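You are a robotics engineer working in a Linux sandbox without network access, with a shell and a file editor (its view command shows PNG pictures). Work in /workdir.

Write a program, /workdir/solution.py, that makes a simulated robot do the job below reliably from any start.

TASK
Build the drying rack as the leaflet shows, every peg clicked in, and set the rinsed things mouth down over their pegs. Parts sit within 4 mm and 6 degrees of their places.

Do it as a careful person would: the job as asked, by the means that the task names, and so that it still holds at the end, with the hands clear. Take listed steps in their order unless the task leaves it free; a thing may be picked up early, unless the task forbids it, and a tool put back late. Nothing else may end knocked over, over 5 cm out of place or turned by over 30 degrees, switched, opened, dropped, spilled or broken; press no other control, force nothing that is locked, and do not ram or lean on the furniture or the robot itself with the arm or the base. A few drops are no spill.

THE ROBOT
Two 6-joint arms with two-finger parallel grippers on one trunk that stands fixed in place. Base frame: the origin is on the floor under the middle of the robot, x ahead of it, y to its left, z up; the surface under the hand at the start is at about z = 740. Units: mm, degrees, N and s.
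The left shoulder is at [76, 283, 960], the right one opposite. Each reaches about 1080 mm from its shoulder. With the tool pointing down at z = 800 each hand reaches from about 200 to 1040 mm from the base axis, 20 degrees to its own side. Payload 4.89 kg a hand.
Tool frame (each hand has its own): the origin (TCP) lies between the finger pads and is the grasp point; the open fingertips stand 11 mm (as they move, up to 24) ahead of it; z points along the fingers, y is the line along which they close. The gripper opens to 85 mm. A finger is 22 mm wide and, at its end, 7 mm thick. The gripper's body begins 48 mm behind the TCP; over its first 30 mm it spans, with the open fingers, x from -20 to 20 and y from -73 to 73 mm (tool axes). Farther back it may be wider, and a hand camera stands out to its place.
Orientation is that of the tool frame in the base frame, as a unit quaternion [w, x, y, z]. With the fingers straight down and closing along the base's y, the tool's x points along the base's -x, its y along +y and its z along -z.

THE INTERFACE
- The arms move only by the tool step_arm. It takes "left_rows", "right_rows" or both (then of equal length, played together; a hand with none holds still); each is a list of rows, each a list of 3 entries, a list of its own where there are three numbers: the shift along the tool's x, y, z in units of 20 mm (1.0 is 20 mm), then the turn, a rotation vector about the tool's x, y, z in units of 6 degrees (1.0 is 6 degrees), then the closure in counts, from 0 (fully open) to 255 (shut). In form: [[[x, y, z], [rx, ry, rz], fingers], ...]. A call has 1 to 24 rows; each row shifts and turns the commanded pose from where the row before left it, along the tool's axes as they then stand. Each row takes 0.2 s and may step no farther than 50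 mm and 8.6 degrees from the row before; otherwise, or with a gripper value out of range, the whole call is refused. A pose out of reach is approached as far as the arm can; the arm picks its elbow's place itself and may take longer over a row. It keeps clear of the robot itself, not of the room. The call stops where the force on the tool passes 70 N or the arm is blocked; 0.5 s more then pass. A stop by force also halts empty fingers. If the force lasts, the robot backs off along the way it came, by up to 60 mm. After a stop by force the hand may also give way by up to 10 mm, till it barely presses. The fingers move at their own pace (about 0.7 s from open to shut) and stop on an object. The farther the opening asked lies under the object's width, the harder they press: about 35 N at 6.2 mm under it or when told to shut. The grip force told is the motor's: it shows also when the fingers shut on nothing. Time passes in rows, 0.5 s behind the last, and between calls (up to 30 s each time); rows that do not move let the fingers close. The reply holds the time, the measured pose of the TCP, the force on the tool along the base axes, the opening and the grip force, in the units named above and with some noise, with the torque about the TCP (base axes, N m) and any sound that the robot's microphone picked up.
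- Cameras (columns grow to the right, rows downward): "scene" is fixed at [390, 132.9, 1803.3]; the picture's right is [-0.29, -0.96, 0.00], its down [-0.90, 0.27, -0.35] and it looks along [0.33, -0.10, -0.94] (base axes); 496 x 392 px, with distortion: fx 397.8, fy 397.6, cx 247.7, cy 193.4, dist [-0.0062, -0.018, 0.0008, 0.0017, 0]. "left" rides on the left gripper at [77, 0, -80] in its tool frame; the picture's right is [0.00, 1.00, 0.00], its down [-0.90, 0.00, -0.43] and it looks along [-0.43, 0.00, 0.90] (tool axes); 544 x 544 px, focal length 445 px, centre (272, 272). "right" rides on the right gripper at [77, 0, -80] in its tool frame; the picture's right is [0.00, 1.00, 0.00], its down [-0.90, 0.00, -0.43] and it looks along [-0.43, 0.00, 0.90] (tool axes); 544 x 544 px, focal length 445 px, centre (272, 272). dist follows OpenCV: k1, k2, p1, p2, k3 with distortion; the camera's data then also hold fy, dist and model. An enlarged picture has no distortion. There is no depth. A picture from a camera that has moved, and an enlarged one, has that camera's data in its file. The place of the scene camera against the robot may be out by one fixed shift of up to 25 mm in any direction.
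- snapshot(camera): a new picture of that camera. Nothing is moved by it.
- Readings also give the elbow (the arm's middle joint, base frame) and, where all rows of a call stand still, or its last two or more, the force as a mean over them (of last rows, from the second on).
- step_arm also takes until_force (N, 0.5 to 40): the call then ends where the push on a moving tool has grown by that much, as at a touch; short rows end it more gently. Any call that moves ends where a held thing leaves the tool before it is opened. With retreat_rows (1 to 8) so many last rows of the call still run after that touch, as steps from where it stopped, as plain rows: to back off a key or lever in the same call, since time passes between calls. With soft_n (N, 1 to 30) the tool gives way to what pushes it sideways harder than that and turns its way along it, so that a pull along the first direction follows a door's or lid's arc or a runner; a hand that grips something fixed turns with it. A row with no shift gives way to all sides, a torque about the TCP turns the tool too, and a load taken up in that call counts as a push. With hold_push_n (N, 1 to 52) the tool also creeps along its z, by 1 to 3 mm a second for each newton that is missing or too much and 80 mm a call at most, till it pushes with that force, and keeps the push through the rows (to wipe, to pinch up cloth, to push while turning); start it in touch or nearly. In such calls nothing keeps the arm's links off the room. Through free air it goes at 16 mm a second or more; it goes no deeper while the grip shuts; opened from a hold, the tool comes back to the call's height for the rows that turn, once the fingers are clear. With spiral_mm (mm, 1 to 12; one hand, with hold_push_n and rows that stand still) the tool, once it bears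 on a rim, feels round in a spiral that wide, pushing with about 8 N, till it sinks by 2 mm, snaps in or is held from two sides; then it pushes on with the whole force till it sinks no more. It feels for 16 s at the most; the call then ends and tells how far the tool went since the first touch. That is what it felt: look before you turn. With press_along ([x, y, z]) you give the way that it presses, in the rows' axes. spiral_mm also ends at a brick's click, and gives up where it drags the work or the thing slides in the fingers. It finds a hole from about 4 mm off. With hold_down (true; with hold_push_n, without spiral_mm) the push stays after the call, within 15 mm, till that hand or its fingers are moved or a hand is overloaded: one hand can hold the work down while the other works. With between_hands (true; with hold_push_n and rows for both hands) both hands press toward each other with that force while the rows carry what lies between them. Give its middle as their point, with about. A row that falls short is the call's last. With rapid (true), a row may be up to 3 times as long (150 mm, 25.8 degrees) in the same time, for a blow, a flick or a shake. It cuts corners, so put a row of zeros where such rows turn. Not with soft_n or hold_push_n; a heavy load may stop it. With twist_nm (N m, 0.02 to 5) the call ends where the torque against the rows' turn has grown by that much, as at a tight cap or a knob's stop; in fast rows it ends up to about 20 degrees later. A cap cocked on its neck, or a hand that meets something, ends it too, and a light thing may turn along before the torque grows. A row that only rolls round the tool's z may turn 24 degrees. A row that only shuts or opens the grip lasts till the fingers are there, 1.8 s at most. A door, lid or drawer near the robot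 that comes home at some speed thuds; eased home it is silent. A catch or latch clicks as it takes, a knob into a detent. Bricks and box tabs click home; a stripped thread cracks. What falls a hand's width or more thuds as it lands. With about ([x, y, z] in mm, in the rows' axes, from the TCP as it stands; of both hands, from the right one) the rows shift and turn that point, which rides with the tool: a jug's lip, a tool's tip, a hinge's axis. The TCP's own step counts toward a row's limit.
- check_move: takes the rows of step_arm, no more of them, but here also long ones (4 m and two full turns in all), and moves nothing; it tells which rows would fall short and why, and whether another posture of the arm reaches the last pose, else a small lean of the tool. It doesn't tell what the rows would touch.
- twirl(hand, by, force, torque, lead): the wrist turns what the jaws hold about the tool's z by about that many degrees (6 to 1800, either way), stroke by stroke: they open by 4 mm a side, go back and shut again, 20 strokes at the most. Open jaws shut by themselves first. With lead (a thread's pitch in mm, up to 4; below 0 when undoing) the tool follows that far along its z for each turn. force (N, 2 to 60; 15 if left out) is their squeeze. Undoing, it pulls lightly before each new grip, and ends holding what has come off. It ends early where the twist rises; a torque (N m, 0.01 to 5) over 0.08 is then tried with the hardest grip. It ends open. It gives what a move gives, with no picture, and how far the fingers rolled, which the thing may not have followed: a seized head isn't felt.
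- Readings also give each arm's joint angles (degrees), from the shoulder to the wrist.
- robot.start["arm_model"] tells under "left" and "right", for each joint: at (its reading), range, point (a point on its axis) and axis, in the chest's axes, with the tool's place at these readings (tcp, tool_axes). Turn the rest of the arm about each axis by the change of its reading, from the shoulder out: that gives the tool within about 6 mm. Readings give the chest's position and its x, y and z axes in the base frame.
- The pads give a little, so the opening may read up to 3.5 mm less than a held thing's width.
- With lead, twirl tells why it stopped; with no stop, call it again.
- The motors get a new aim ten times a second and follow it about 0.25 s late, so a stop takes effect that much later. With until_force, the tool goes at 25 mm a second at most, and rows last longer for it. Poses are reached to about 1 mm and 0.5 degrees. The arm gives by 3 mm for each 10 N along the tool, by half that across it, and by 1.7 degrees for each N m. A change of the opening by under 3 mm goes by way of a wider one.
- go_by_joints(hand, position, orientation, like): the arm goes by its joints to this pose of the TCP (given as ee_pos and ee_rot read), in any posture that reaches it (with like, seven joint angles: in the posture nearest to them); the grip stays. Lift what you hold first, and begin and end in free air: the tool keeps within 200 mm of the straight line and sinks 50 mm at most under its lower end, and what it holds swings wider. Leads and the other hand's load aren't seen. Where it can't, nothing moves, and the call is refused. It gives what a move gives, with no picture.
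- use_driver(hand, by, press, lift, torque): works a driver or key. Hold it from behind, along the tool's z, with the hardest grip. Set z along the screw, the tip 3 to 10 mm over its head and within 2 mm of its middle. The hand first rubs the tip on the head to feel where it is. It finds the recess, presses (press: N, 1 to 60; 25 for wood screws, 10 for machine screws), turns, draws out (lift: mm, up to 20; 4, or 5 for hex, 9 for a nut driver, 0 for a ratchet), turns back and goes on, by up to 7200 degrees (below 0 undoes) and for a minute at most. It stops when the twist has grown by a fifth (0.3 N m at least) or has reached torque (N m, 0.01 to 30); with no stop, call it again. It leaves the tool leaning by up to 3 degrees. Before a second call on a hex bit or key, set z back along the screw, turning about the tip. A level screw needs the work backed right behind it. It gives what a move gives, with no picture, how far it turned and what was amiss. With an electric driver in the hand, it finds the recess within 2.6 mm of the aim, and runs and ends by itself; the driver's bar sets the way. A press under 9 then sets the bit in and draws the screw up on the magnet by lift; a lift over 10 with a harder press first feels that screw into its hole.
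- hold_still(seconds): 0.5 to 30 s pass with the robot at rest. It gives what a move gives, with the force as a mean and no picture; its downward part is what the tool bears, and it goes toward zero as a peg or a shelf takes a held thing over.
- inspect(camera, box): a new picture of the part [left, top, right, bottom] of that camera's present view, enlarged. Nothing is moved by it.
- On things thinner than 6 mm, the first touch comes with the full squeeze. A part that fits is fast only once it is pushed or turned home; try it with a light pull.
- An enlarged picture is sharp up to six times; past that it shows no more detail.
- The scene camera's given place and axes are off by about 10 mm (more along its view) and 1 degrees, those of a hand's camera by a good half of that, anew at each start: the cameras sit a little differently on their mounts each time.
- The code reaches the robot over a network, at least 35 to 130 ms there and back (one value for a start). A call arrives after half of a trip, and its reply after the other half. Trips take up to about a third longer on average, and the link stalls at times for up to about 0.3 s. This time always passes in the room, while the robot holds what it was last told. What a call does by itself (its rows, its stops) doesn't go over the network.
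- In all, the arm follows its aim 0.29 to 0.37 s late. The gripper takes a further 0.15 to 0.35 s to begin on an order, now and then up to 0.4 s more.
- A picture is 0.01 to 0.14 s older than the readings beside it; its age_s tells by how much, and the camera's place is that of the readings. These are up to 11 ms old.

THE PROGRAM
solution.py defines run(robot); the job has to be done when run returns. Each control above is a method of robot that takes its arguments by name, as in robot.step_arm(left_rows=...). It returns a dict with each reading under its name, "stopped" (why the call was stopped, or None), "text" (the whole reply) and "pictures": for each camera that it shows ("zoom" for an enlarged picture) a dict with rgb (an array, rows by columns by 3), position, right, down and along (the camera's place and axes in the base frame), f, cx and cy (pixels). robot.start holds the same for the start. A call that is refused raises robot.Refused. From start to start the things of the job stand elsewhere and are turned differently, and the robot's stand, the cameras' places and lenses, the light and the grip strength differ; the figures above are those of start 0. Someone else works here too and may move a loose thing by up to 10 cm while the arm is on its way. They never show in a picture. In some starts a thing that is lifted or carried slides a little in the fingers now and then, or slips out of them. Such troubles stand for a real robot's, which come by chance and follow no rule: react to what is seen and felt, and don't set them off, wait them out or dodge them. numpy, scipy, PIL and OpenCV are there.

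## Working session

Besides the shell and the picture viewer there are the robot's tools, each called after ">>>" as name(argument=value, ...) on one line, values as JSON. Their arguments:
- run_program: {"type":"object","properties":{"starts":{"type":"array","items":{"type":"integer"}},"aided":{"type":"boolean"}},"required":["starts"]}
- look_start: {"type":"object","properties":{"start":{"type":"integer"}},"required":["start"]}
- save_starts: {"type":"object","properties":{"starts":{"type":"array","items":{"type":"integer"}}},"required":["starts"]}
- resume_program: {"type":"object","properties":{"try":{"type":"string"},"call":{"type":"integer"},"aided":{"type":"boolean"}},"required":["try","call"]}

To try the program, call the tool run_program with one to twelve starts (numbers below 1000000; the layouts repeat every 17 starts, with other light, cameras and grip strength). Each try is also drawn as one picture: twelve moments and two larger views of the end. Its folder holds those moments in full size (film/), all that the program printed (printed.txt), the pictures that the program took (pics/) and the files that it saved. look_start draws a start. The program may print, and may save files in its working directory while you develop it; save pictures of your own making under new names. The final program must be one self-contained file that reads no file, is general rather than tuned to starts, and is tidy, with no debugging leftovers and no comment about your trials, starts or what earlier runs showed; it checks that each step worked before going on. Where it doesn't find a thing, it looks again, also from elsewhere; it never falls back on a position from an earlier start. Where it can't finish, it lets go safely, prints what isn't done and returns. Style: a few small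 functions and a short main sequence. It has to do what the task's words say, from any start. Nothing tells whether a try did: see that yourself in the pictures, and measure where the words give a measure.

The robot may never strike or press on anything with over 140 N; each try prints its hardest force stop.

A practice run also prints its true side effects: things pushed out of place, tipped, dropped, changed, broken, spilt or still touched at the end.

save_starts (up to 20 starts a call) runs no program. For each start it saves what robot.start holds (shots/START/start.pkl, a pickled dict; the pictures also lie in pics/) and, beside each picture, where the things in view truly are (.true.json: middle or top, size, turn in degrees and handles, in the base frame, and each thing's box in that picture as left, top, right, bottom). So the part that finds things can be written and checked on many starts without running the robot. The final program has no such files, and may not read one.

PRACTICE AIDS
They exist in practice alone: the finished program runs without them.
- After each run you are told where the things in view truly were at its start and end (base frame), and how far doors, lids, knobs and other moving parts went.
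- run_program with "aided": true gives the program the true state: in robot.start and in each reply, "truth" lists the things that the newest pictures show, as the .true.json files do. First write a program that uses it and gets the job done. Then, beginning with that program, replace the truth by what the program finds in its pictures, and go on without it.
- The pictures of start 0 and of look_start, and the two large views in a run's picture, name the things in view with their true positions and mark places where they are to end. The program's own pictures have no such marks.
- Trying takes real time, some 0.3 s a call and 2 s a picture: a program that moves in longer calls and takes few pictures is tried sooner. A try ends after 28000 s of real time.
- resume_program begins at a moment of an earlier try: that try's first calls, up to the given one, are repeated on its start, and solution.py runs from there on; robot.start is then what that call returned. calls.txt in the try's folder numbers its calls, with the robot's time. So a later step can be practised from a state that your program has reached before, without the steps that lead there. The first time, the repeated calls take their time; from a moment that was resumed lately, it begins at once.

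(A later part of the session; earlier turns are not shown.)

```bash
cd /workdir; cat dev/p4.py
```

```text
# ---------------------------------------------------------------- the table as it is known

JOBS = [*product([TALL_PEG], range(4)), *product([SHORT_PEG], range(4, 7)), *product([BOTTLE], range(4)), (CUP, 4), (FUNNEL, 5), (POT, 6)]
PEGS = (TALL_PEG, SHORT_PEG)
FOOT_OVER_DECK = {TALL_PEG: -8, SHORT_PEG: -8, BOTTLE: 4, CUP: 0, FUNNEL: 0, POT: 0}
PLAY = {TALL_PEG: 4, SHORT_PEG: 4, BOTTLE: 7, CUP: 9, FUNNEL: 9, POT: 8}
WAY_IN = {TALL_PEG: 8, SHORT_PEG: 8, BOTTLE: 50, CUP: 24, FUNNEL: 24, POT: 24}


class Bench:
    """The arms, the fixtures with their poses, the loose things and the jobs (kind, hole) that are done."""

    def __init__(self, robot):
        self.arms = Arm(robot, "left"), Arm(robot, "right")
        self.deck, self.deck_home, self.fixtures, self.loose, self.done = None, None, {}, [], []

    def other(self, arm):
        return self.arms[arm is self.arms[0]]

    def nearest_arm(self, point):
        return self.arms[int(point[1] < -60)]

    def goal(self, job):
        kind, hole = job
        return chain(self.deck, (HOLES[hole] + (FOOT_OVER_DECK[kind] + kind.length / 2) * Z, np.eye(3)))

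    def sits(self, thing, job):
        """Whether the thing stands upright and right down in the job's place."""
        off = thing.pose[0] - self.goal(job)[0]
        return np.hypot(off[0], off[1]) < PLAY[thing.kind] and abs(off[2]) < 4 and angle(thing.axis, Z) < 10

    def tick_off(self, job, thing):
        self.loose.remove(thing)
        self.done.append(job)

    def racked(self):
        return [Thing(job[0], self.goal(job)) for job in self.done]

    def missing(self, kind):
        """How many things of this kind are neither on the rack nor known to be loose."""
        return sum(job[0] is kind for job in JOBS) - sum(thing.kind is kind for thing in self.loose + self.racked())

    def ground(self, *without):
        skins = [place(pose, shape.skin) for shape, pose in {**self.fixtures, DECK: self.deck}.items()]
        return Ground(skins + [thing.skin for thing in self.loose + self.racked() if thing not in without])

    def area(self, low, high, step):
        """A grid of points on the table, the trays and the deck, leaving out what the leaflet hides."""
        points = np.pad(grid(low, high, step), ((0, 0), (0, 1)))
        points[:, 2] = self.ground(*self.loose).height(points).clip(max=DECK_TOP)
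        across_leaflet, behind_leaflet, _ = place(inverse(self.fixtures[LEAFLET]), points).T
        return points[(abs(across_leaflet) > 210) | (behind_leaflet < 0)]

    def travel(self, arm, goal):
        arm.go(*plan_way(arm, self.ground(), goal))

    def park(self, arm):
        goal = np.array([430, 540 * arm.side, 1050.0]), DOWN
        if np.linalg.norm(arm.pose[0] - goal[0]) > 10:
            arm.gap = arm.gap if arm.held else OPEN
            rise = shifted(arm.pose, max(0, 930 - arm.pose[0][2]) * Z)
            arm.go(*plan_way(arm, self.ground(), goal) if self.fixtures else (rise, goal))

    def use(self, arm):
        """Makes way for this arm."""
        self.park(self.other(arm))
        return arm


def look_down(arm, x, y):
    """A picture from high up near this place, never from quite the same spot twice."""
    arm.gap = OPEN
    pose = np.array([x, y, 1060]) + RANDOM.uniform(-20, 20, 3) * [1, 1, 0], DOWN
    arm.move(pose, pose)
    return arm.look()


def sweep(bench, rows):
    """Pictures of the whole table, taken along rows at these distances ahead."""
    views = []
    for arm, lanes in zip(bench.arms[::-1], ((-110, -270, -430, -590), (500, 330, 160, -10))):
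        if bench.use(arm).pose[0][2] < 1030:
            bench.park(arm)
        views += [look_down(arm, x, y) for i, x in enumerate(rows) for y in lanes[::(-1) ** i]]
    return views


def locate_fixtures(bench, views):
    near_deck = grid(bench.deck[0] - 120, bench.deck[0] + 120, 8)
    bench.deck = locate(DECK, views, near_deck, yaw_of(bench.deck) + np.arange(-40, 41, 4), DECK_TOP)
    dark = dark_spots(views, grid((400, -600), (950, 600), 10))
    bar_tray = locate(BAR_TRAY, views, dark, range(0, 360, 5))
    plain_tray = locate(PLAIN_TRAY, views, dark[np.linalg.norm(dark - bar_tray[0][:2], axis=1) > 230], range(0, 180, 5))
    leaflet = locate(LEAFLET, views, grid((600, -500), (1050, 500), 12), range(-114, -65, 4))
    bench.fixtures = {BAR_TRAY: bar_tray, PLAIN_TRAY: plain_tray, LEAFLET: leaflet}


def gather(bench, kind, views):
    """Notes the missing things of a kind that these pictures show. Doubtful ones get a close look."""
    area, job = bench.area((290, -700), (1060, 620), 4), JOBS[len(bench.done)]
    at_goal = [measure(kind, views, bench.goal(job))] if job[0] is kind else []
    for found in candidates(kind, views, area, bench.missing(kind) + len(bench.done) // 3, at_goal):
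        thing = Thing(kind, found.pose)
        known = bench.loose + [other for other in bench.racked() if kind in PEGS or other.kind not in PEGS]
        rating = found.rated([view for view in views if not any(other.covers(found.pose[0], view) for other in known)])
        if rating > 0.15:
            bench.loose.append(thing)
            if rating < 0.35 or not kind.colour and thing.axis[2] > -0.99:
                with suppress(Trouble):
                    examine(bench, thing)
        if not bench.missing(kind):
            return


def survey(bench):
    """Looks the whole table over and notes where everything is. What does not show is sought again from other places."""
    views = sweep(bench, (400, 570, 740))
    locate_fixtures(bench, views)
    bench.loose = []
    for rows in (None, (330, 490, 660, 820)):
        if kinds := [kind for kind in (*PEGS, FUNNEL, POT, BOTTLE, CUP) if bench.missing(kind)]:
            views = sweep(bench, rows) if rows else views
        for kind in kinds:
            gather(bench, kind, views)


def close_views(bench, arm, point):
    views = []
    for pose in plan_views(bench.use(arm), bench.ground(), point):
        arm.gap = OPEN
        bench.travel(arm, pose)
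        views.append(arm.look(point, 60))
    return views


def examine(bench, thing):
    """Measures a loose thing from close up and returns the pictures. A thing that is not there is struck off."""
    kind, point = thing.kind, thing.pose[0]
    views = close_views(bench, bench.nearest_arm(point), point)
    others = [other for other in bench.loose + bench.racked() if other is not thing]
    for found in find(kind, views, bench.area(point - 18, point + 18, 3), 1, kind.tilts, 3):
        if found.rated(views) > 0.55 and all(np.linalg.norm(found.pose[0] - other.pose[0]) > 10 for other in others if other.kind is kind):
            thing.pose = found.pose
            return views
    bench.loose.remove(thing)
    raise Trouble(f"the {kind.name} is not where it was seen")


# ---------------------------------------------------------------- the deck into the drip tray

CALIBRATION_VIEWS = ((250, -70, 30, 25, 70, -30), (300, -70, -15, 0, -70, -30), (250, -35, -15, -25, -70, 70),
                     (300, 35, -15, 25, -70, 70), (250, 70, -15, 25, 70, 70), (300, 70, 30, -25, 0, 70))


def sight_deck(arm):
    for x, y in ((540, 280), (540, 60), (420, 420), (700, 420), (700, 200), (420, -100), (640, -100)):
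        if deck := spot_deck(look_down(arm, x, y)):
            return deck
    raise Trouble("the deck does not show")


def walk_round_deck(arm, point):
    """Calibrates the arm's camera on the deck at this point, and returns the deck's pose."""
    views, arm.gap = [], OPEN
    for setting in CALIBRATION_VIEWS:
        pose = arm.viewpoint(point, *setting)
        if arm.posture(pose)[1] > 0 and not arm.move(pose, pose):
            views.append(arm.look())
    arm.go(shifted(arm.pose, (1040 - arm.pose[0][2]) * Z))
    return calibrate(arm, views)


def sight_drip_tray(arm):
    """The drip tray's pose, measured from above, or None if it does not show whole."""
    for x, y in ((500, -20), (420, -160), (620, -160), (440, 150)):
        found = spot_drip_tray(look_down(arm, x, y))
        for _ in range(2):
            found = found and spot_drip_tray(look_down(arm, *found[0][0][:2] + (-60, 40)))
            if found and found[1]:
                return found[0]
    return None


def carry_deck(arm, deck, goal):
    """Takes the deck by its fin and lowers it at the goal till it touches."""
    grip = max((rolled((FIN + 6 * Z, DOWN), roll) for roll in (0, 180)),
               key=lambda grip: min(arm.posture(chain(pose, grip))[1] - 0.01 * abs(arm.posture(chain(pose, grip))[0][3]) for pose in (deck, goal)))
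    grasp, seat, ends = chain(deck, grip), chain(goal, grip), ((-120, 0, 30), (120, 0, 30))
    arm.go(*[shifted(grasp, 170 * Z)] * 2)
    seen = spot_deck(arm.look(), deck[0][2])
    if not seen or gap_xy(seen[0], deck[0]) > 5:
        raise Trouble("the deck has been moved")
    arm.gap = 35
    arm.go(backed(grasp, 50))
    arm.go(backed(grasp, 8), until_force=10)
    arm.creep(grasp, ends, 0.7, until_force=6)
    close(arm, 8, 8)
    arm.go(shifted(grasp, 20 * Z), stride=8)
    arm.go(shifted(grasp, 100 * Z), shifted(seat, 100 * Z), shifted(seat, 30 * Z), stride=30)
    for height in (15, 8, -4):
        if arm.creep(shifted(seat, height * Z), ends, 0.7, until_force=5):
            break
    let_go(arm, 35)


def seat_deck(bench):
    left, right = bench.arms
    deck = walk_round_deck(bench.use(left), sight_deck(left)[0])
    bench.deck_home = bench.deck_home or deck
    tray = sight_drip_tray(left)
    if not tray:
        if gap_xy(deck[0], bench.deck_home[0]) > 30:
            carry_deck(left, deck, bench.deck_home)
        raise Trouble("the drip tray does not show whole")
    goal = rolled(shifted(tray, (DECK_TOP - TABLE) * Z), 0 if tray[1][:, 1] @ (X + Y) > 0 else 180)
    carry_deck(left, deck, goal)
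    deck = walk_round_deck(bench.use(right), goal[0])
    if abs(deck[0][2] - DECK_TOP) > 1.4 or angle(deck[1][:, 2], Z) > 0.9 or gap_xy(deck[0], goal[0]) > 6:
        raise Trouble("the deck does not sit in the tray")
    bench.deck = np.append(deck[0][:2], DECK_TOP), aligned(deck[1], Z)


def follow_deck(bench, view):
    """Keeps the deck's pose up to date: the rack may creep as parts go in."""
    if len(match_slots(view, bench.deck)[0]) < 3:
        raise Trouble("the rack is not where it was")
    bench.deck = refine(DECK, [view], bench.deck, np.array([1, 1, 0, 0, 0, 0.4]), (0.9, 0.45, 0.25))


# ---------------------------------------------------------------- handling things

def close(arm, width, squeeze):
    if abs(arm.fingers(max(0, width - squeeze)) - width) > 4.5 or not arm.grips:
        raise Trouble("the fingers did not close on the thing")


def let_go(arm, gap):
    arm.fingers(gap)
    arm.held = None
    arm.go(backed(arm.pose, 12), stride=6)
    arm.go(backed(arm.pose, HOVER - 12), stride=25)


def take(arm, thing, grip):
    """Closes in from the hover on a thing whose pose has the roll of this grip."""
    grasp = chain(thing.pose, grip.pose)
    arm.go(backed(grasp, 8), until_force=8)
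    arm.creep(grasp, until_force=5)
    arm.held = Thing(thing.kind, (place(inverse(arm.pose), thing.pose[0]) * [1, 0, 1], grip.pose[1].T))
    close(arm, grip.width, thing.kind.squeeze)


def pick(bench, thing, stance, views):
    """Takes a last look at the thing from just above it, and grips it."""
    arm = bench.use(stance.arm)
    arm.gap = stance.gap
    bench.travel(arm, backed(stance.pose, HOVER))
    view = arm.look(thing.pose[0], 50)
    seen = measure(thing.kind, views + [view], chain(stance.pose, inverse(stance.grip.pose)))
    bench.loose.remove(thing)
    if seen.rated([view, view]) < 0.3:
        raise Trouble(f"the {thing.kind.name} has been moved")
    take(arm, seen, stance.grip)
    return arm


def check_hold(arm, *watchers):
    """Sees that the thing is still in the hand, and measures where it has slid to."""
    kind, pose = arm.held.kind, chain(arm.pose, arm.held.pose)
    views = [watcher.look(pose[0], 50) for watcher in (arm, *watchers)]
    views, spread = (views, (1.5, 0.7, 2, 1, 3, 0)) if watchers else (views * 2, (0, 0.7, 2, 1, 0, 0))
    fits = [Thing(kind, refine(kind, views, shifted(pose, -slide * Z), np.array(spread))) for slide in (0, 6)]
    seen = max(fits, key=lambda fit: fit.rated(views))
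    if not arm.grips:
        raise Trouble(f"the {kind.name} has slipped out of the hand")
    if seen.rated(views) > 0.25:
        arm.held.pose = chain(inverse(arm.pose), seen.pose)


def hand_over(bench, giver, taker, grip):
    meeting, roll = plan_meeting(giver, taker, bench.ground(), grip)
    bench.travel(giver, chain(meeting, inverse(giver.held.pose)))
    taker.gap = grip.width + 20
    bench.travel(taker, backed(chain(rolled(meeting, roll), grip.pose), HOVER))
    check_hold(giver, taker)
    take(taker, Thing(giver.held.kind, rolled(chain(giver.pose, giver.held.pose), roll)), grip)
    let_go(giver, giver.read("finger_gap") + 20)
    check_hold(taker, giver)
    bench.park(giver)


def put_down(bench, arm):
    """Leaves what the arm holds on a free patch of the table."""
    stance = plan_rest(arm, bench.ground())
    bench.travel(bench.use(arm), shifted(stance.pose, 25 * Z))
    arm.creep(shifted(stance.pose, -6 * Z), until_force=2.5)
    bench.loose.append(Thing(arm.held.kind, chain(arm.pose, arm.held.pose)))
    let_go(arm, stance.gap)


def press_peg(arm, seat):
    """Pushes the held peg down till it clicks, feeling round for the hole if it stands on the deck."""
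    down = (-Z @ arm.pose[1]).tolist()
    for options in ({"hold_push_n": 16}, {"hold_push_n": 22, "spiral_mm": 3}, {"hold_push_n": 32}):
        arm.stay(10, press_along=down, **options)
        if "snap" in arm.reply["text"]:
            return
    if arm.pose[0][2] > seat[0][2] + 6:
        raise Trouble("the peg does not find its hole")


def lower_onto_peg(arm, seat, foot):
    """Lowers the held thing gently till it stands, feeling round for the way if it lands on the tip of its peg."""
    for force in (3, 5):
        if arm.pose[0][2] > seat[0][2] + 2:
            arm.creep(shifted(seat, -2 * Z), [foot], 1, until_force=force)
    if arm.pose[0][2] > seat[0][2] + 12:
        arm.stay(5, hold_push_n=5, spiral_mm=5, press_along=(-Z @ arm.pose[1]).tolist())
    if arm.pose[0][2] > seat[0][2] + 12:
        raise Trouble(f"the {arm.held.kind.name} does not go over its peg")


def set_on_rack(bench, arm, job, stance):
    kind = job[0]
    on_deck = chain(inverse(bench.deck), chain(stance.pose, inverse(stance.grip.pose)))
    bench.travel(arm, shifted(stance.pose, LIFT * Z))
    follow_deck(bench, arm.look())
    check_hold(arm)
    seat, foot = chain(chain(bench.deck, on_deck), inverse(arm.held.pose)), place(arm.held.pose, -kind.length / 2 * Z)
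    arm.go(shifted(seat, (WAY_IN[kind] + 12) * Z), stride=25)
    arm.creep(shifted(seat, (WAY_IN[kind] + 3) * Z), [foot], 0.4, until_force=4)
    press_peg(arm, seat) if kind in PEGS else lower_onto_peg(arm, seat, foot)
    let_go(arm, stance.gap)


def verify(bench, arm, job):
    """Looks whether the thing of a job sits in its place, and ticks the job off."""
    thing = Thing(job[0], bench.goal(job))
    bench.loose.append(thing)
    views = close_views(bench, arm, thing.pose[0])
    seen = measure(thing.kind, views, thing.pose)
    if seen.rated(views) < 0.3 or not bench.sits(seen, job):
        raise Trouble(f"the {thing.kind.name} does not sit in its place")
    bench.tick_off(job, thing)


def choose(bench, job):
    """The loose thing to use for a job: one that is at its place already, else the most upright."""
    things, goal = [thing for thing in bench.loose if thing.kind is job[0]], bench.goal(job)
    if not things:
        raise Trouble(f"no loose {job[0].name} shows")
    return max(things, key=lambda thing: abs(thing.axis[2]) + 2 * (gap_xy(thing.pose[0], goal[0]) < 20) - thing.pose[0][0] / 1e4)


def install(bench, job):
    """Fetches a thing of the job's kind, turns it foot down and sets it in its place."""
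    kind, goal = job[0], bench.goal(job)
    for _ in range(3):
        thing = choose(bench, job)
        views = examine(bench, thing)
        if kind not in PEGS and bench.sits(thing, job):
            return bench.tick_off(job, thing)
        taking, setting = plan(bench.arms, bench.ground(thing), thing, goal)
        arm = pick(bench, thing, taking, views)
        if kind in PEGS and gap_xy(thing.pose[0], goal[0]) < 3 and thing.bottom < DECK_TOP - 2:
            press_peg(arm, arm.pose)
            let_go(arm, taking.gap)
            return verify(bench, arm, job)
        arm.go(shifted(arm.pose, 30 * Z), stride=10)
        if setting:
            if setting.arm is not arm:
                hand_over(bench, arm, setting.arm, setting.grip)
            set_on_rack(bench, setting.arm, job, setting)
            return verify(bench, setting.arm, job)
        put_down(bench, arm)
    raise Trouble(f"the {kind.name} cannot be gripped so that it can be set")


def free_hands(bench):
    """Puts down what is still held, and takes both hands out of the way."""
    for arm in bench.arms:
        firm = arm.held and arm.grips
        if not firm or bench.other(arm).held:
            with suppress(Trouble):
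                let_go(arm, min(OPEN, arm.read("finger_gap") + 14)) if arm.gap < OPEN else None
    for arm in bench.arms:
        if arm.held:
            put_down(bench, arm)
    for arm in bench.arms:
        bench.park(arm)


def persist(bench, step, *arguments, tries=4):
    """Does a step. After a trouble it frees the hands, looks at the table anew and tries again."""
    for left in reversed(range(tries)):
        try:
            if left < tries - 1:
                free_hands(bench)
                if step is install:
                    survey(bench)
            return step(bench, *arguments)
        except Trouble as trouble:
            print(f"Trouble: {trouble}.")
            if not left:
                raise


def run(robot):
    bench = Bench(robot)
    try:
        persist(bench, seat_deck)
        persist(bench, survey)
        for job in JOBS:
            persist(bench, install, job)
    except (Trouble, robot.Refused) as trouble:
        missing = ["deck"] * (not bench.deck) + [job[0].name for job in JOBS if job not in bench.done]
        print(f"Gave up: {trouble}. Not done: {', '.join(missing)}.")
    with suppress(Trouble, robot.Refused):
        free_hands(bench)
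```

```bash
cd /workdir; cat dev/log.py; cat dev/q.sh dev/score.py dev/sub.py dev/off.py dev/mont.py
```

```text
# ================================================================ dev-only logging
import sys as _sys, pickle as _pk, time as _time, functools as _ft, traceback as _tb
np.set_printoptions(precision=1, suppress=True, linewidth=220)
LOG = dict(n=0, t=0.0, depth=0, truth=[], f=open('log.txt', 'w'), states={}, views=[], tag='')
KN = {'tall peg': TALL_PEG, 'short peg': SHORT_PEG, 'yellow funnel': FUNNEL, 'lens pot': POT, 'measuring cup': CUP, 'rinsed bottle': BOTTLE}
KK = {k.name: k for k in KN.values()}
def L(*a):
    print(f"{LOG['n']:4d} {LOG['t']:5.0f}s " + ' ' * LOG['depth'] + ' '.join(str(x) for x in a), file=LOG['f'], flush=True)
class Spy:
    def __init__(s, robot):
        s._r, s.start, s.Refused = robot, robot.start, robot.Refused
        LOG['truth'] = robot.start.get('truth') or []
    def __getattr__(s, name):
        f = getattr(s._r, name)
        def call(**k):
            try:
                r = f(**k)
            except s.Refused as e:
                L('REFUSED', name, e); raise
            LOG['n'] += 1
            LOG['t'] = r.get('t', LOG['t'])
            if r.get('truth'): LOG['truth'] = r['truth']
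            if name == 'step_arm':
                h = 'left' if 'left_rows' in k else 'right'
                o = {a: b for a, b in k.items() if 'rows' not in a and a != 'press_along'}
                extra = [l for l in r['text'].split('\n') if l and not l.startswith(('t:', 'left_', 'right_', 'chest', 'truth', 'left joints', 'right joints'))]
                if r['stopped'] or 'hold_push_n' in o or any(w in r['text'] for w in ('heard', 'out of reach')):
                    L('  >', h, o, np.array(r[h + '_ee_pos']), 'F', np.array(r[h + '_ft_force']), 'gap', r[h + '_finger_gap'], '|', ' '.join(extra)[:330])
                elif VERBOSE:
                    L('  .', h, len(k[h + '_rows']), o, np.array(r[h + '_ee_pos']), 'F', np.array(r[h + '_ft_force']), 'gap', r[h + '_finger_gap'])
            return r
        return call
VERBOSE = True
def tr(kind, p):
    c = [t for t in LOG['truth'] if KN.get(t['name']) is kind]
    if not c: return 'no truth'
    t = min(c, key=lambda t: np.linalg.norm(np.array(t['centre']) - p))
    return f"err {p - np.array(t['centre'])} ttilt {t['tilt']}"
def tdeck(pose):
    c = [t for t in LOG['truth'] if t['name'] == 'peg deck']
    s = f"deck {pose[0]} yaw {yaw_of(pose):.1f} tilt {angle(pose[1][:, 2], Z):.1f}"
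    return s + (f" | true {c[0]['centre']} {c[0]['yaw']} {c[0]['tilt']}" if c else '')
def th(t): return f"{t.kind.name} {t.pose[0]} tilt {angle(t.axis, Z):.0f} {tr(t.kind, t.pose[0])}"
def st(s):
    if not s or s.arm is None: return 'None'
    return f"{s.arm.name} w{s.worth:.0f} at {s.pose[0]} tilt {angle(s.pose[1][:, 2], -Z):.0f} gap {s.gap} cost {s.grip.cost:.0f}"
def wrap(name, before=None, after=None):
    f = globals()[name]
    @_ft.wraps(f)
    def g(*a, **k):
        L(name, before(*a, **k) if before else ''); LOG['depth'] += 1; old = LOG['tag']; LOG['tag'] = name; t0 = _time.process_time()
        try:
            r = f(*a, **k)
        except Trouble as e:
            L('!!', name, e); raise
        finally:
            LOG['depth'] -= 1; LOG['tag'] = old
        if after: L(' =', after(r, *a, **k), f'cpu {_time.process_time() - t0:.1f}')
        return r
    globals()[name] = g
def held(arm): return f"{arm.name} held {arm.held.pose[0]} ax {arm.held.axis * 57.3} {th(Thing(arm.held.kind, chain(arm.pose, arm.held.pose)))} gap {arm.read('finger_gap')}"
def state(b):
    return dict(deck=b.deck, home=b.deck_home, fix=[b.fixtures.get(s) for s in (BAR_TRAY, PLAIN_TRAY, LEAFLET)], loose=[(t.kind.name, t.pose) for t in b.loose],
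                done=[(k.name, h) for k, h in b.done], arms=[(a.gap, a.lens, a.balance) for a in b.arms], start={k: b.arms[0].robot.start[k] for k in ('chest position', 'arm_model')}, n=LOG['n'])
def dump():
    _pk.dump(dict(states=LOG['states'], views=LOG['views']), open('log.pkl', 'wb'))
def keep(b, step, *a, **k):
    LOG['states'][LOG['n']] = state(b); dump()
    return f"{step.__name__} {a and (a[0][0].name, a[0][1])}"
_V = View.__init__
def _init(self, picture, arm):
    _V(self, picture, arm); self.n = LOG['n']
    LOG['views'].append(dict(n=LOG['n'], tag=LOG['tag'], hand=arm.name, lens=arm.lens, balance=arm.balance, truth=LOG['truth'], pose=arm.pose,
                             held=[a.held and (a.held.kind.name, a.held.pose, a.pose) for a in LOG['bench'].arms], pic={k: v for k, v in picture.items() if k != 'rgb'}))
View.__init__ = _init
_B = Bench.__init__
def _binit(self, robot):
    if RESUME: robot.start = {**RESUME['start'], **robot.start}
    _B(self, robot); LOG['bench'] = self
    if RESUME:
        s = RESUME; LOG['n'] = s['n']
        self.deck, self.deck_home = s['deck'], s['home']
        self.fixtures = {k: p for k, p in zip((BAR_TRAY, PLAIN_TRAY, LEAFLET), s['fix']) if p}
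        self.loose = [Thing(KK[n], p) for n, p in s['loose']]; self.done = [(KK[n], h) for n, h in s['done']]
        for a, v in zip(self.arms, s['arms']): a.gap, a.lens, a.balance = v
Bench.__init__ = _binit
RESUME = None
ONLY = None
_persist = persist
def persist(bench, step, *a, **k):
    if RESUME and (step is seat_deck and bench.deck or step is survey and bench.fixtures or step is install and a[0] in bench.done): return
    if ONLY and step is install and JOBS.index(a[0]) not in ONLY: return
    return _persist(bench, step, *a, **k)
wrap('persist', keep)
wrap('seat_deck'); wrap('free_hands')
wrap('calibrate', None, lambda r, arm, v: f"{arm.name} {len(v)} lens {np.round(arm.lens, 2).tolist()} {tdeck(r)}")
wrap('sight_drip_tray', None, lambda r, arm: f"{r and (r[0], round(yaw_of(r), 1))} {[(t['centre'], t['yaw']) for t in LOG['truth'] if t['name'] == 'drip tray']}")
wrap('carry_deck')
wrap('survey', None, lambda r, b: tdeck(b.deck) + ''.join(f"\n        {t.kind.name} {t.pose[0]} tilt {angle(t.axis, Z):.0f}" for t in b.loose) + ''.join(f"\n        fix {p[0]} {yaw_of(p):.0f}" for p in b.fixtures.values()))
wrap('examine', lambda b, t: f"{t.kind.name} {t.pose[0]}", lambda r, b, t: f"{th(t)} rated {t.rated(r):.2f}")
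wrap('plan', None, lambda r, *a: f"{st(r[0])} -> {st(r[1])}")
wrap('pick')
wrap('take', lambda arm, t, g: th(t), lambda r, arm, *a: held(arm))
wrap('check_hold', None, lambda r, arm, *a: held(arm))
wrap('hand_over'); wrap('put_down'); wrap('set_on_rack'); wrap('press_peg', lambda arm, seat: f"seat {seat[0]}"); wrap('lower_onto_peg', lambda arm, seat, f: f"seat {seat[0]}"); wrap('let_go')
wrap('follow_deck', None, lambda r, b, v: tdeck(b.deck))
wrap('verify', None, lambda r, b, arm, job: th(Thing(job[0], b.goal(job))))
_rated = Thing.rated
def rated(self, views):
    r = _rated(self, views)
    if LOG['tag'] in ('pick', 'check_hold', 'verify', 'examine') and _sys._getframe(1).f_code.co_name in ('pick', 'check_hold', 'verify', 'examine') or _sys._getframe(1).f_code.co_name == 'gather' and r > 0.1: L('   rated', f"{r:.2f}", th(self))
    return r
Thing.rated = rated
_run = run
def run(robot):
    try:
        _run(Spy(robot))
    except BaseException:
        L(_tb.format_exc()); raise
    finally:
        L('END'); dump()
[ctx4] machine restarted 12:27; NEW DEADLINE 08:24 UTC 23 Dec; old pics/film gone
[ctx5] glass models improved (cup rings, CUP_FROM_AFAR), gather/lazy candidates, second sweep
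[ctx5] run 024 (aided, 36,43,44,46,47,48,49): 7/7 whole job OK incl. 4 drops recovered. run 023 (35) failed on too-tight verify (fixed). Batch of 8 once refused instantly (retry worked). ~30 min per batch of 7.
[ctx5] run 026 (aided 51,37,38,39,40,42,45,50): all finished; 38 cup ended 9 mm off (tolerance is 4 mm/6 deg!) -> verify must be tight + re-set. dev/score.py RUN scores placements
#!/bin/bash
# q.sh RUN FROM TO [all]: log lines between two call numbers
f=/workdir/runs/$1/log.txt
awk -v a=$2 -v b=$3 '($1+0==$1 && $2 ~ /s$/){n=$1} n>=a && n<=b' $f | { [ -n "$4" ] && cat || grep -v '^ *[0-9]* *[0-9]*s *\. '; } | sed 's/the commanded pose is now the measured one//; s/stopped in row/row/; s/the force on the tool changed by as much as was asked/touch/' | cut -c1-${W:-230}
"true offsets of the racked things, from the last truth of each in a logged, aided run"
import sys,glob,pickle,numpy as np
H={'tall peg':[(-90,44),(-30,44),(30,44),(90,44)],'rinsed bottle':[(-90,44),(-30,44),(30,44),(90,44)],'short peg':[(-80,-40),(0,-40),(80,-40)],'measuring cup':[(-80,-40)],'yellow funnel':[(0,-40)],'lens pot':[(80,-40)]}
ZZ={'tall peg':783,'rinsed bottle':804,'short peg':768,'measuring cup':781,'yellow funnel':788,'lens pot':778}
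for d in sorted(glob.glob(f'/workdir/runs/{sys.argv[1]}*')):
    L=pickle.load(open(d+'/log.pkl','rb')); st=L['states'][max(L['states'])]
    if st['deck'] is None: print(d,'no deck'); continue
    yaw=np.degrees(np.arctan2(st['deck'][1][1,0],st['deck'][1][0,0])); res={}; deck=None
    for v in L['views']:
        deck=next((t for t in v['truth'] if t['name']=='peg deck'),deck)
        if deck is None: continue
        a=np.radians(yaw); R=np.array([[np.cos(a),-np.sin(a)],[np.sin(a),np.cos(a)]])
        for t in v['truth']:
            for i,h in enumerate(H.get(t['name'],[])):
                off=np.linalg.norm(np.array(t['centre'][:2])-deck['centre'][:2]-R@h)
                if off<20 and t['centre'][2]<ZZ[t['name']]+30: res[t['name'],i]=(off,t['centre'][2]-ZZ[t['name']],min(t['tilt'],180-t['tilt']))
    print(d.split('/')[-1],len(res),' '.join(f"{k[0].split()[-1][:1].upper() if 'peg' not in k[0] else k[0][0]}{o:.1f}"+(f"z{z:.0f}" if abs(z)>.5 else '')+(f"/{t:.0f}°" if t>2 else '') for k,(o,z,t) in sorted(res.items(),key=lambda kv:(list(H).index(kv[0][0]),kv[0][1]))))
def sub(p,a,b):
    p='/workdir/dev/'+p+'.py'
    s=open(p).read(); assert s.count(a)==1,(p,a,s.count(a)); open(p,'w').write(s.replace(a,b))
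"offline helpers"
import sys,json,pickle,glob,os,types,cv2,numpy as np
sys.path.insert(0,'/workdir/dev')
from mont import mont
np.set_printoptions(precision=2,suppress=True,linewidth=170)
def source():
    return ''.join(open(f).read() for f in sorted(glob.glob('/workdir/dev/p[0-9].py')))
exec(compile(source(),'sol','exec'))
class FakeRobot:
    def __init__(s,start): s.start=start
def start_views(s):
    d=pickle.load(open(f'/workdir/shots/{s}/start.pkl','rb')); r=FakeRobot(d)
    arms={h:Arm(r,h) for h in('left','right')}
    return arms,{h:View(d['pictures'][h],arms[h]) for h in arms}
def truth0(s):
    T={}
    for c in ['scene','left','right']:
        for t in json.load(open(f'/workdir/shots/{s}/pics/000_{c}.true.json'))['things']: T[(t['name'],tuple(t['centre']))]=t
    return list(T.values())
def yaw(R): return np.degrees(np.arctan2(R[1,0],R[0,0]))
class FakeArm:
    def __init__(s,v,base):
        s.name=v['hand']; s.lens=v['lens']; s.balance=v['balance']; s.reply=v['reply']
    read=Arm.read; pose=Arm.pose
def load(path,fix=True):
    "views of a collection run; with fix, each with its hand's final lens"
    d=pickle.load(open(path+'/data.pkl','rb')); out=[]
    last={}
    for v in d['views']: last[v['hand']]=(v['lens'],v['balance'])
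    LENS=pickle.load(open('/workdir/dev/lens.pkl','rb')); n=int(path.split('start')[1])
    for h in last:
        if (n,h) in LENS and os.path.basename(path)[:3] in('011','012','013'): last[h]=(LENS[n,h],last[h][1])
    for v in d['views']:
        a=FakeArm(v,None)
        if fix: a.lens,a.balance=last[v['hand']]
        w=View(v['pic'],a); w.tag=v['tag']; w.truth=v['truth']; w.hand=v['hand']; w.raw=v['pic']['rgb']; out.append(w)
    return d['start'],out
def bgr(v): return np.ascontiguousarray(np.clip(v.rgb,0,255).astype(np.uint8)[...,::-1])
RUNS={int(p.split('start')[1]):p for p in sorted(glob.glob('/workdir/runs/01[123]_*'))}
RUNS[24]='/workdir/runs/012_start24'
def all_truth(V,st=None):
    "latest truth of the survey and close views"
    T={}
    for v in V:
        if v.tag in('survey','calR') or isinstance(v.tag,tuple):
            for t in v.truth or []: T[(t['name'],)+tuple(np.round(np.array(t['centre'][:2])/8))]=t
    out=[]
    for t in T.values():
        if not any(o['name']==t['name'] and gap_xy(o['centre'],t['centre'])<6 for o in out): out.append(t)
    return out
KN={'tall peg':TALL_PEG,'short peg':SHORT_PEG,'yellow funnel':FUNNEL,'lens pot':POT,'measuring cup':CUP,'rinsed bottle':BOTTLE}
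def things_truth(s,V):
    T=[]
    for t in all_truth(V)+truth0(s)+truth0(s%17):
        if t['name'] in KN and not any(o['name']==t['name'] and gap_xy(o['centre'],t['centre'])<6 for o in T): T.append(t)
    return T
def draw(v,shape,pose,im=None,k=1,col=(0,0,255)):
    im=bgr(v) if im is None else im
    eye=(v.pose[0]-pose[0])@pose[1]
    o,sp=shape.outline(eye[None]); o=o[0].T; o=o[abs(o[:,3:6]).sum(1)>0]
    for q in v.pixels(place((pose[0],pose[1]@np.reshape(sp,(3,3))),o[:,:3])): cv2.circle(im,tuple(((q+.5)*k*8-4).round().astype(int).clip(-9999,99999).tolist()),10,col,-1,cv2.LINE_AA,3)
    return im
def crop(v,shape,pose,h=45,n=380,gamma=.7):
    k=3 if v.f<600 else 1
    im=cv2.resize((255*(bgr(v)/255.)**gamma).astype(np.uint8),None,fx=k,fy=k,interpolation=cv2.INTER_CUBIC); draw(v,shape,pose,im,k)
    u=v.pixels(pose[0])*k; h=h*v.scale(pose[0])*k
    return cv2.warpAffine(im,np.array([[2*h/n,0,u[0]-h],[0,2*h/n,u[1]-h]]),(n,n),flags=cv2.WARP_INVERSE_MAP|cv2.INTER_LINEAR)
def seeing(views,p): return [v for v in views if np.all(abs(v.pixels(np.array(p))-272)<262)]
def fixtures_truth(s,V):
    T=all_truth(V)+truth0(s)+truth0(s%17)+truth0(s%17+17)
    for v in V: T+=v.truth or []
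    out={}
    for t in T:
        if t['name'] not in KN and 'size' in t: out.setdefault(t['name'],t)
    return out
def rect(v,P,z,hx,hy,r=.4,g=.6):
    u,w=np.meshgrid(np.arange(-hx,hx,r),np.arange(hy,-hy,-r))
    q=v.pixels(place(P,np.dstack([u,w,0*u+z-P[0][2]]))).astype(np.float32)
    im=cv2.remap((255*(bgr(v)/255.)**g).astype(np.uint8),q[...,0],q[...,1],cv2.INTER_CUBIC)
    for a in range(-150,151,10):
        cv2.line(im,(int((a+hx)/r),0),(int((a+hx)/r),20 if a%50==0 else 8),(0,0,255)); cv2.line(im,(0,int((hy-a)/r)),(20 if a%50==0 else 8,int((hy-a)/r)),(0,0,255))
    return im
def bench_of(s):
    b=Bench(FakeRobot(pickle.load(open(f'/workdir/shots/{s}/start.pkl','rb'))))
    b.deck,fx,th=pickle.load(open(f'/tmp/bench{s}.pkl','rb')); b.fixtures=dict(zip((BAR_TRAY,PLAIN_TRAY,LEAFLET),fx)); b.loose=[Thing(KN[n],p) for n,p in th]
    return b
KK={k.name:k for k in KN.values()}
def loadlog(run,tags=None,ns=None):
    "views of a logged run, by call number"
    path=glob.glob(f'/workdir/runs/{run}*')[0] if '_start' not in run else f'/workdir/runs/{run}'
    d=pickle.load(open(path+'/log.pkl','rb')); files=[f for f in sorted(glob.glob(path+'/pics/*.png'),key=lambda f:int(os.path.basename(f).split('_')[0])) if not os.path.basename(f).startswith('000')]
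    files=files[len(files)-len(d['views']):]; out={}
    for v,f in zip(d['views'],files):
        if tags and v['tag'] not in tags or ns and v['n'] not in ns: continue
        a=types.SimpleNamespace(lens=v['lens'],balance=v['balance'])
        w=View({**v['pic'],'rgb':cv2.imread(f)[...,::-1]},a); w.__dict__.update(n=v['n'],tag=v['tag'],truth=v['truth'],hand=v['hand'],tool=v['pose'],held=v['held'],file=f); out[v['n']]=w
    return out,d['states']
def bench_from(state):
    b=Bench(FakeRobot({**pickle.load(open('/workdir/shots/0/start.pkl','rb')),**state['start']}))
    b.deck,b.deck_home=state['deck'],state['home']; b.fixtures={k:p for k,p in zip((BAR_TRAY,PLAIN_TRAY,LEAFLET),state['fix']) if p}
    b.loose=[Thing(KK[n],p) for n,p in state['loose']]; b.done=[(KK[n],h) for n,h in state['done']]
    return b
def dataset(key):
    "key: 17..33 (old collection) or '1','2'.. (run 021). Returns survey views, bench with fixtures, truth"
    if isinstance(key,str):
        V,S=loadlog(f'021_start{key}',tags=('survey',)); V=list(V.values()); b=bench_from(S[max(S)]); s=int(key)
        so=[k for k in RUNS if k%17==s%17][0]; T=pickle.load(open(f'/tmp/truth{so}.pkl','rb'))
    else:
        _,V=load(RUNS[key]); T=things_truth(key,V); pickle.dump(T,open(f'/tmp/truth{key}.pkl','wb')); V=[v for v in V if v.tag=='survey']
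        b=Bench(FakeRobot(pickle.load(open('/workdir/shots/0/start.pkl','rb'))))
        b.deck=pickle.load(open(f'/tmp/bench{key}.pkl','rb'))[0] if os.path.exists(f'/tmp/bench{key}.pkl') else (np.array([600,-80,760.]),turn(Z,-90))
    f=f'/tmp/fix{key!r}.pkl'
    if not os.path.exists(f):
        dark = dark_spots(V, grid((400, -600), (950, 600), 10))
        bar = locate(BAR_TRAY, V, dark, range(0, 360, 5))
        pickle.dump([bar, locate(PLAIN_TRAY, V, dark[np.linalg.norm(dark - bar[0][:2], axis=1) > 230], range(0, 180, 5)), locate(LEAFLET, V, grid((600, -500), (1050, 500), 12), range(-114, -65, 4))],open(f,'wb'))
    b.fixtures=dict(zip((BAR_TRAY,PLAIN_TRAY,LEAFLET),pickle.load(open(f,'rb'))))
    return V,b,T
def close_sets():
    out=[]
    for key,t,ds in pickle.load(open('/tmp/close.pkl','rb')):
        vs=[]
        for d in ds:
            v=View.__new__(View); v.__dict__.update(d); vs.append(v)
        out.append((key,t,vs))
    return out
import sys,cv2,numpy as np,glob
def mont(files,cols=3,size=500,out='/workdir/v/a.png',label=True):
    rows=(len(files)+cols-1)//cols
    c=np.zeros((rows*size,cols*size,3),np.uint8)
    for i,f in enumerate(files):
        im=cv2.imread(f) if isinstance(f,str) else f
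        k=size/max(im.shape[:2]); im=cv2.resize(im,(int(im.shape[1]*k),int(im.shape[0]*k)),interpolation=cv2.INTER_AREA if k<1 else cv2.INTER_CUBIC)
        if label and isinstance(f,str): cv2.putText(im,f.split('/')[-1][:-4],(3,14),0,0.5,(0,255,255),1)
        c[(i//cols)*size:(i//cols)*size+im.shape[0],(i%cols)*size:(i%cols)*size+im.shape[1]]=im
    cv2.imwrite(out,c)
if __name__=='__main__':
    mont(sys.argv[3:],int(sys.argv[1]),int(sys.argv[2]))
```

```bash
cd /workdir; python3 dev/score.py 024; python3 dev/score.py 026; grep -n "persist\|!!" runs/026_start38/log.txt | cut -c1-150
```

```text
024_start36 14 t0.8 t0.9 t1.5 t0.2 B0.2 B0.1 B1.1 B0.9 s0.9 s0.1 s0.9 C0.8 F1.0 P1.1
024_start43 14 t0.6 t0.7 t0.7 t0.4 B1.0 B0.5 B0.8 B0.4 s0.5 s0.4 s0.4 C0.8 F0.4 P0.8
024_start44 14 t0.8 t1.0 t1.1 t1.2 B1.3 B0.1 B0.1 B0.2 s0.9 s0.1 s0.2 C1.5 F2.2 P1.6
024_start46 14 t0.2 t0.1 t0.1 t0.2 B1.2 B0.9 B0.1 B1.2 s0.9 s0.1 s0.2 C0.2 F1.0 P0.9
024_start47 14 t0.9 t0.8 t0.8 t0.9 B0.4 B2.0 B1.1 B1.9 s0.7 s0.2 s0.4 C1.1 F0.8 P0.7
024_start48 14 t0.6 t0.7 t0.9 t1.0 B1.5 B0.7 B2.2 B1.2 s0.3 s0.8 s0.6 C0.8 F1.4 P1.2
024_start49 14 t1.3z1/3° t0.1 t1.0 t0.9 B2.1/3° B1.5 B1.4 B1.4 s1.0 s0.0 s0.9 C0.1 F0.0 P1.0
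026_start37 14 t0.7 t0.2 t0.2 t0.4 B0.4 B1.1 B0.9 B0.4 s0.3 s0.1 s1.1z1/7° C0.7 F1.3 P2.1
026_start38 14 t0.5 t0.3 t0.3 t0.6 B1.5 B1.7 B1.5 B1.0 s0.3 s0.1 s0.9 C8.9 F0.9 P0.3
026_start39 14 t0.9 t0.3 t0.3 t0.9 B0.6 B1.2 B1.2 B0.5 s0.5 s0.2 s0.5 C3.4 F1.0 P1.6
026_start40 14 t0.0 t0.0 t0.0 t0.0 B1.0 B1.0 B1.0 B1.0 s0.0 s0.0 s0.0 C1.0 F1.4 P0.0
026_start42 14 t0.1 t0.1 t0.1 t0.1 B0.1 B0.1 B1.4 B1.4 s0.1 s0.0 s1.1 C0.9 F1.0 P0.1
026_start45 14 t0.8 t0.9 t1.1 t0.3 B2.1 B2.1 B1.1 B0.3 s0.8 s0.1 s0.2 C2.0 F1.5 P1.2
026_start50 14 t1.4 t1.0 t0.1 t0.1 B3.1 B1.4 B1.4 B1.1 s0.1/4° s0.0 s0.1 C1.0 F1.4 P3.2
026_start51 14 t0.5 t0.5 t0.9 t1.8/3° B1.1 B0.6 B1.4 B3.2/3° s0.4 s0.4 s0.6/3° C0.9 F0.4 P0.5
1:   0     0s persist seat_deck ()
55:  60   110s persist survey ()
114: 109   164s persist install ('tall peg', 0)
157: 138   246s persist install ('tall peg', 1)
202: 169   302s persist install ('tall peg', 2)
245: 198   356s persist install ('tall peg', 3)
289: 228   409s persist install ('short peg', 4)
330: 255   458s persist install ('short peg', 5)
374: 285   511s persist install ('short peg', 6)
394: 297   540s   !! set_on_rack stopped in row 14 (left hand): the held thing left the tool; the commanded pose is now the measured one
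486: 376   681s persist install ('bottle', 0)
558: 428   777s persist install ('bottle', 1)
632: 482   878s persist install ('bottle', 2)
705: 535   980s persist install ('bottle', 3)
772: 582  1078s persist install ('cup', 4)
840: 630  1173s persist install ('funnel', 5)
886: 662  1237s persist install ('pot', 6)
```

```bash
cd /workdir; grep -n "persist\|!!" runs/026_start37/log.txt | cut -c1-150; ls runs/026_start37 runs/026_start37/film
```

```text
1:   0     0s persist seat_deck ()
54:  59   102s persist survey ()
113: 108   154s persist install ('tall peg', 0)
154: 135   232s persist install ('tall peg', 1)
198: 165   280s persist install ('tall peg', 2)
241: 194   330s persist install ('tall peg', 3)
283: 222   378s persist install ('short peg', 4)
324: 249   422s persist install ('short peg', 5)
364: 275   462s persist install ('short peg', 6)
456: 339   575s persist install ('bottle', 0)
533: 396   684s persist install ('bottle', 1)
604: 447   776s persist install ('bottle', 2)
678: 501   872s persist install ('bottle', 3)
752: 555   970s persist install ('cup', 4)
823: 606  1061s persist install ('funnel', 5)
871: 640  1119s persist install ('pot', 6)
907: 664  1173s    !! lower_onto_peg the pot does not go over its peg
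908: 664  1173s   !! set_on_rack the pot does not go over its peg
runs/026_start37:
calls.txt
film
film.png
log.pkl
log.txt
pics
printed.txt
solution.py

runs/026_start37/film:
00_0s.png
01_44s.png
02_84s.png
03_131s.png
04_222s.png
05_312s.png
06_487s.png
07_671s.png
08_878s.png
09_1027s.png
10_1204s.png
11_1354s.png
```

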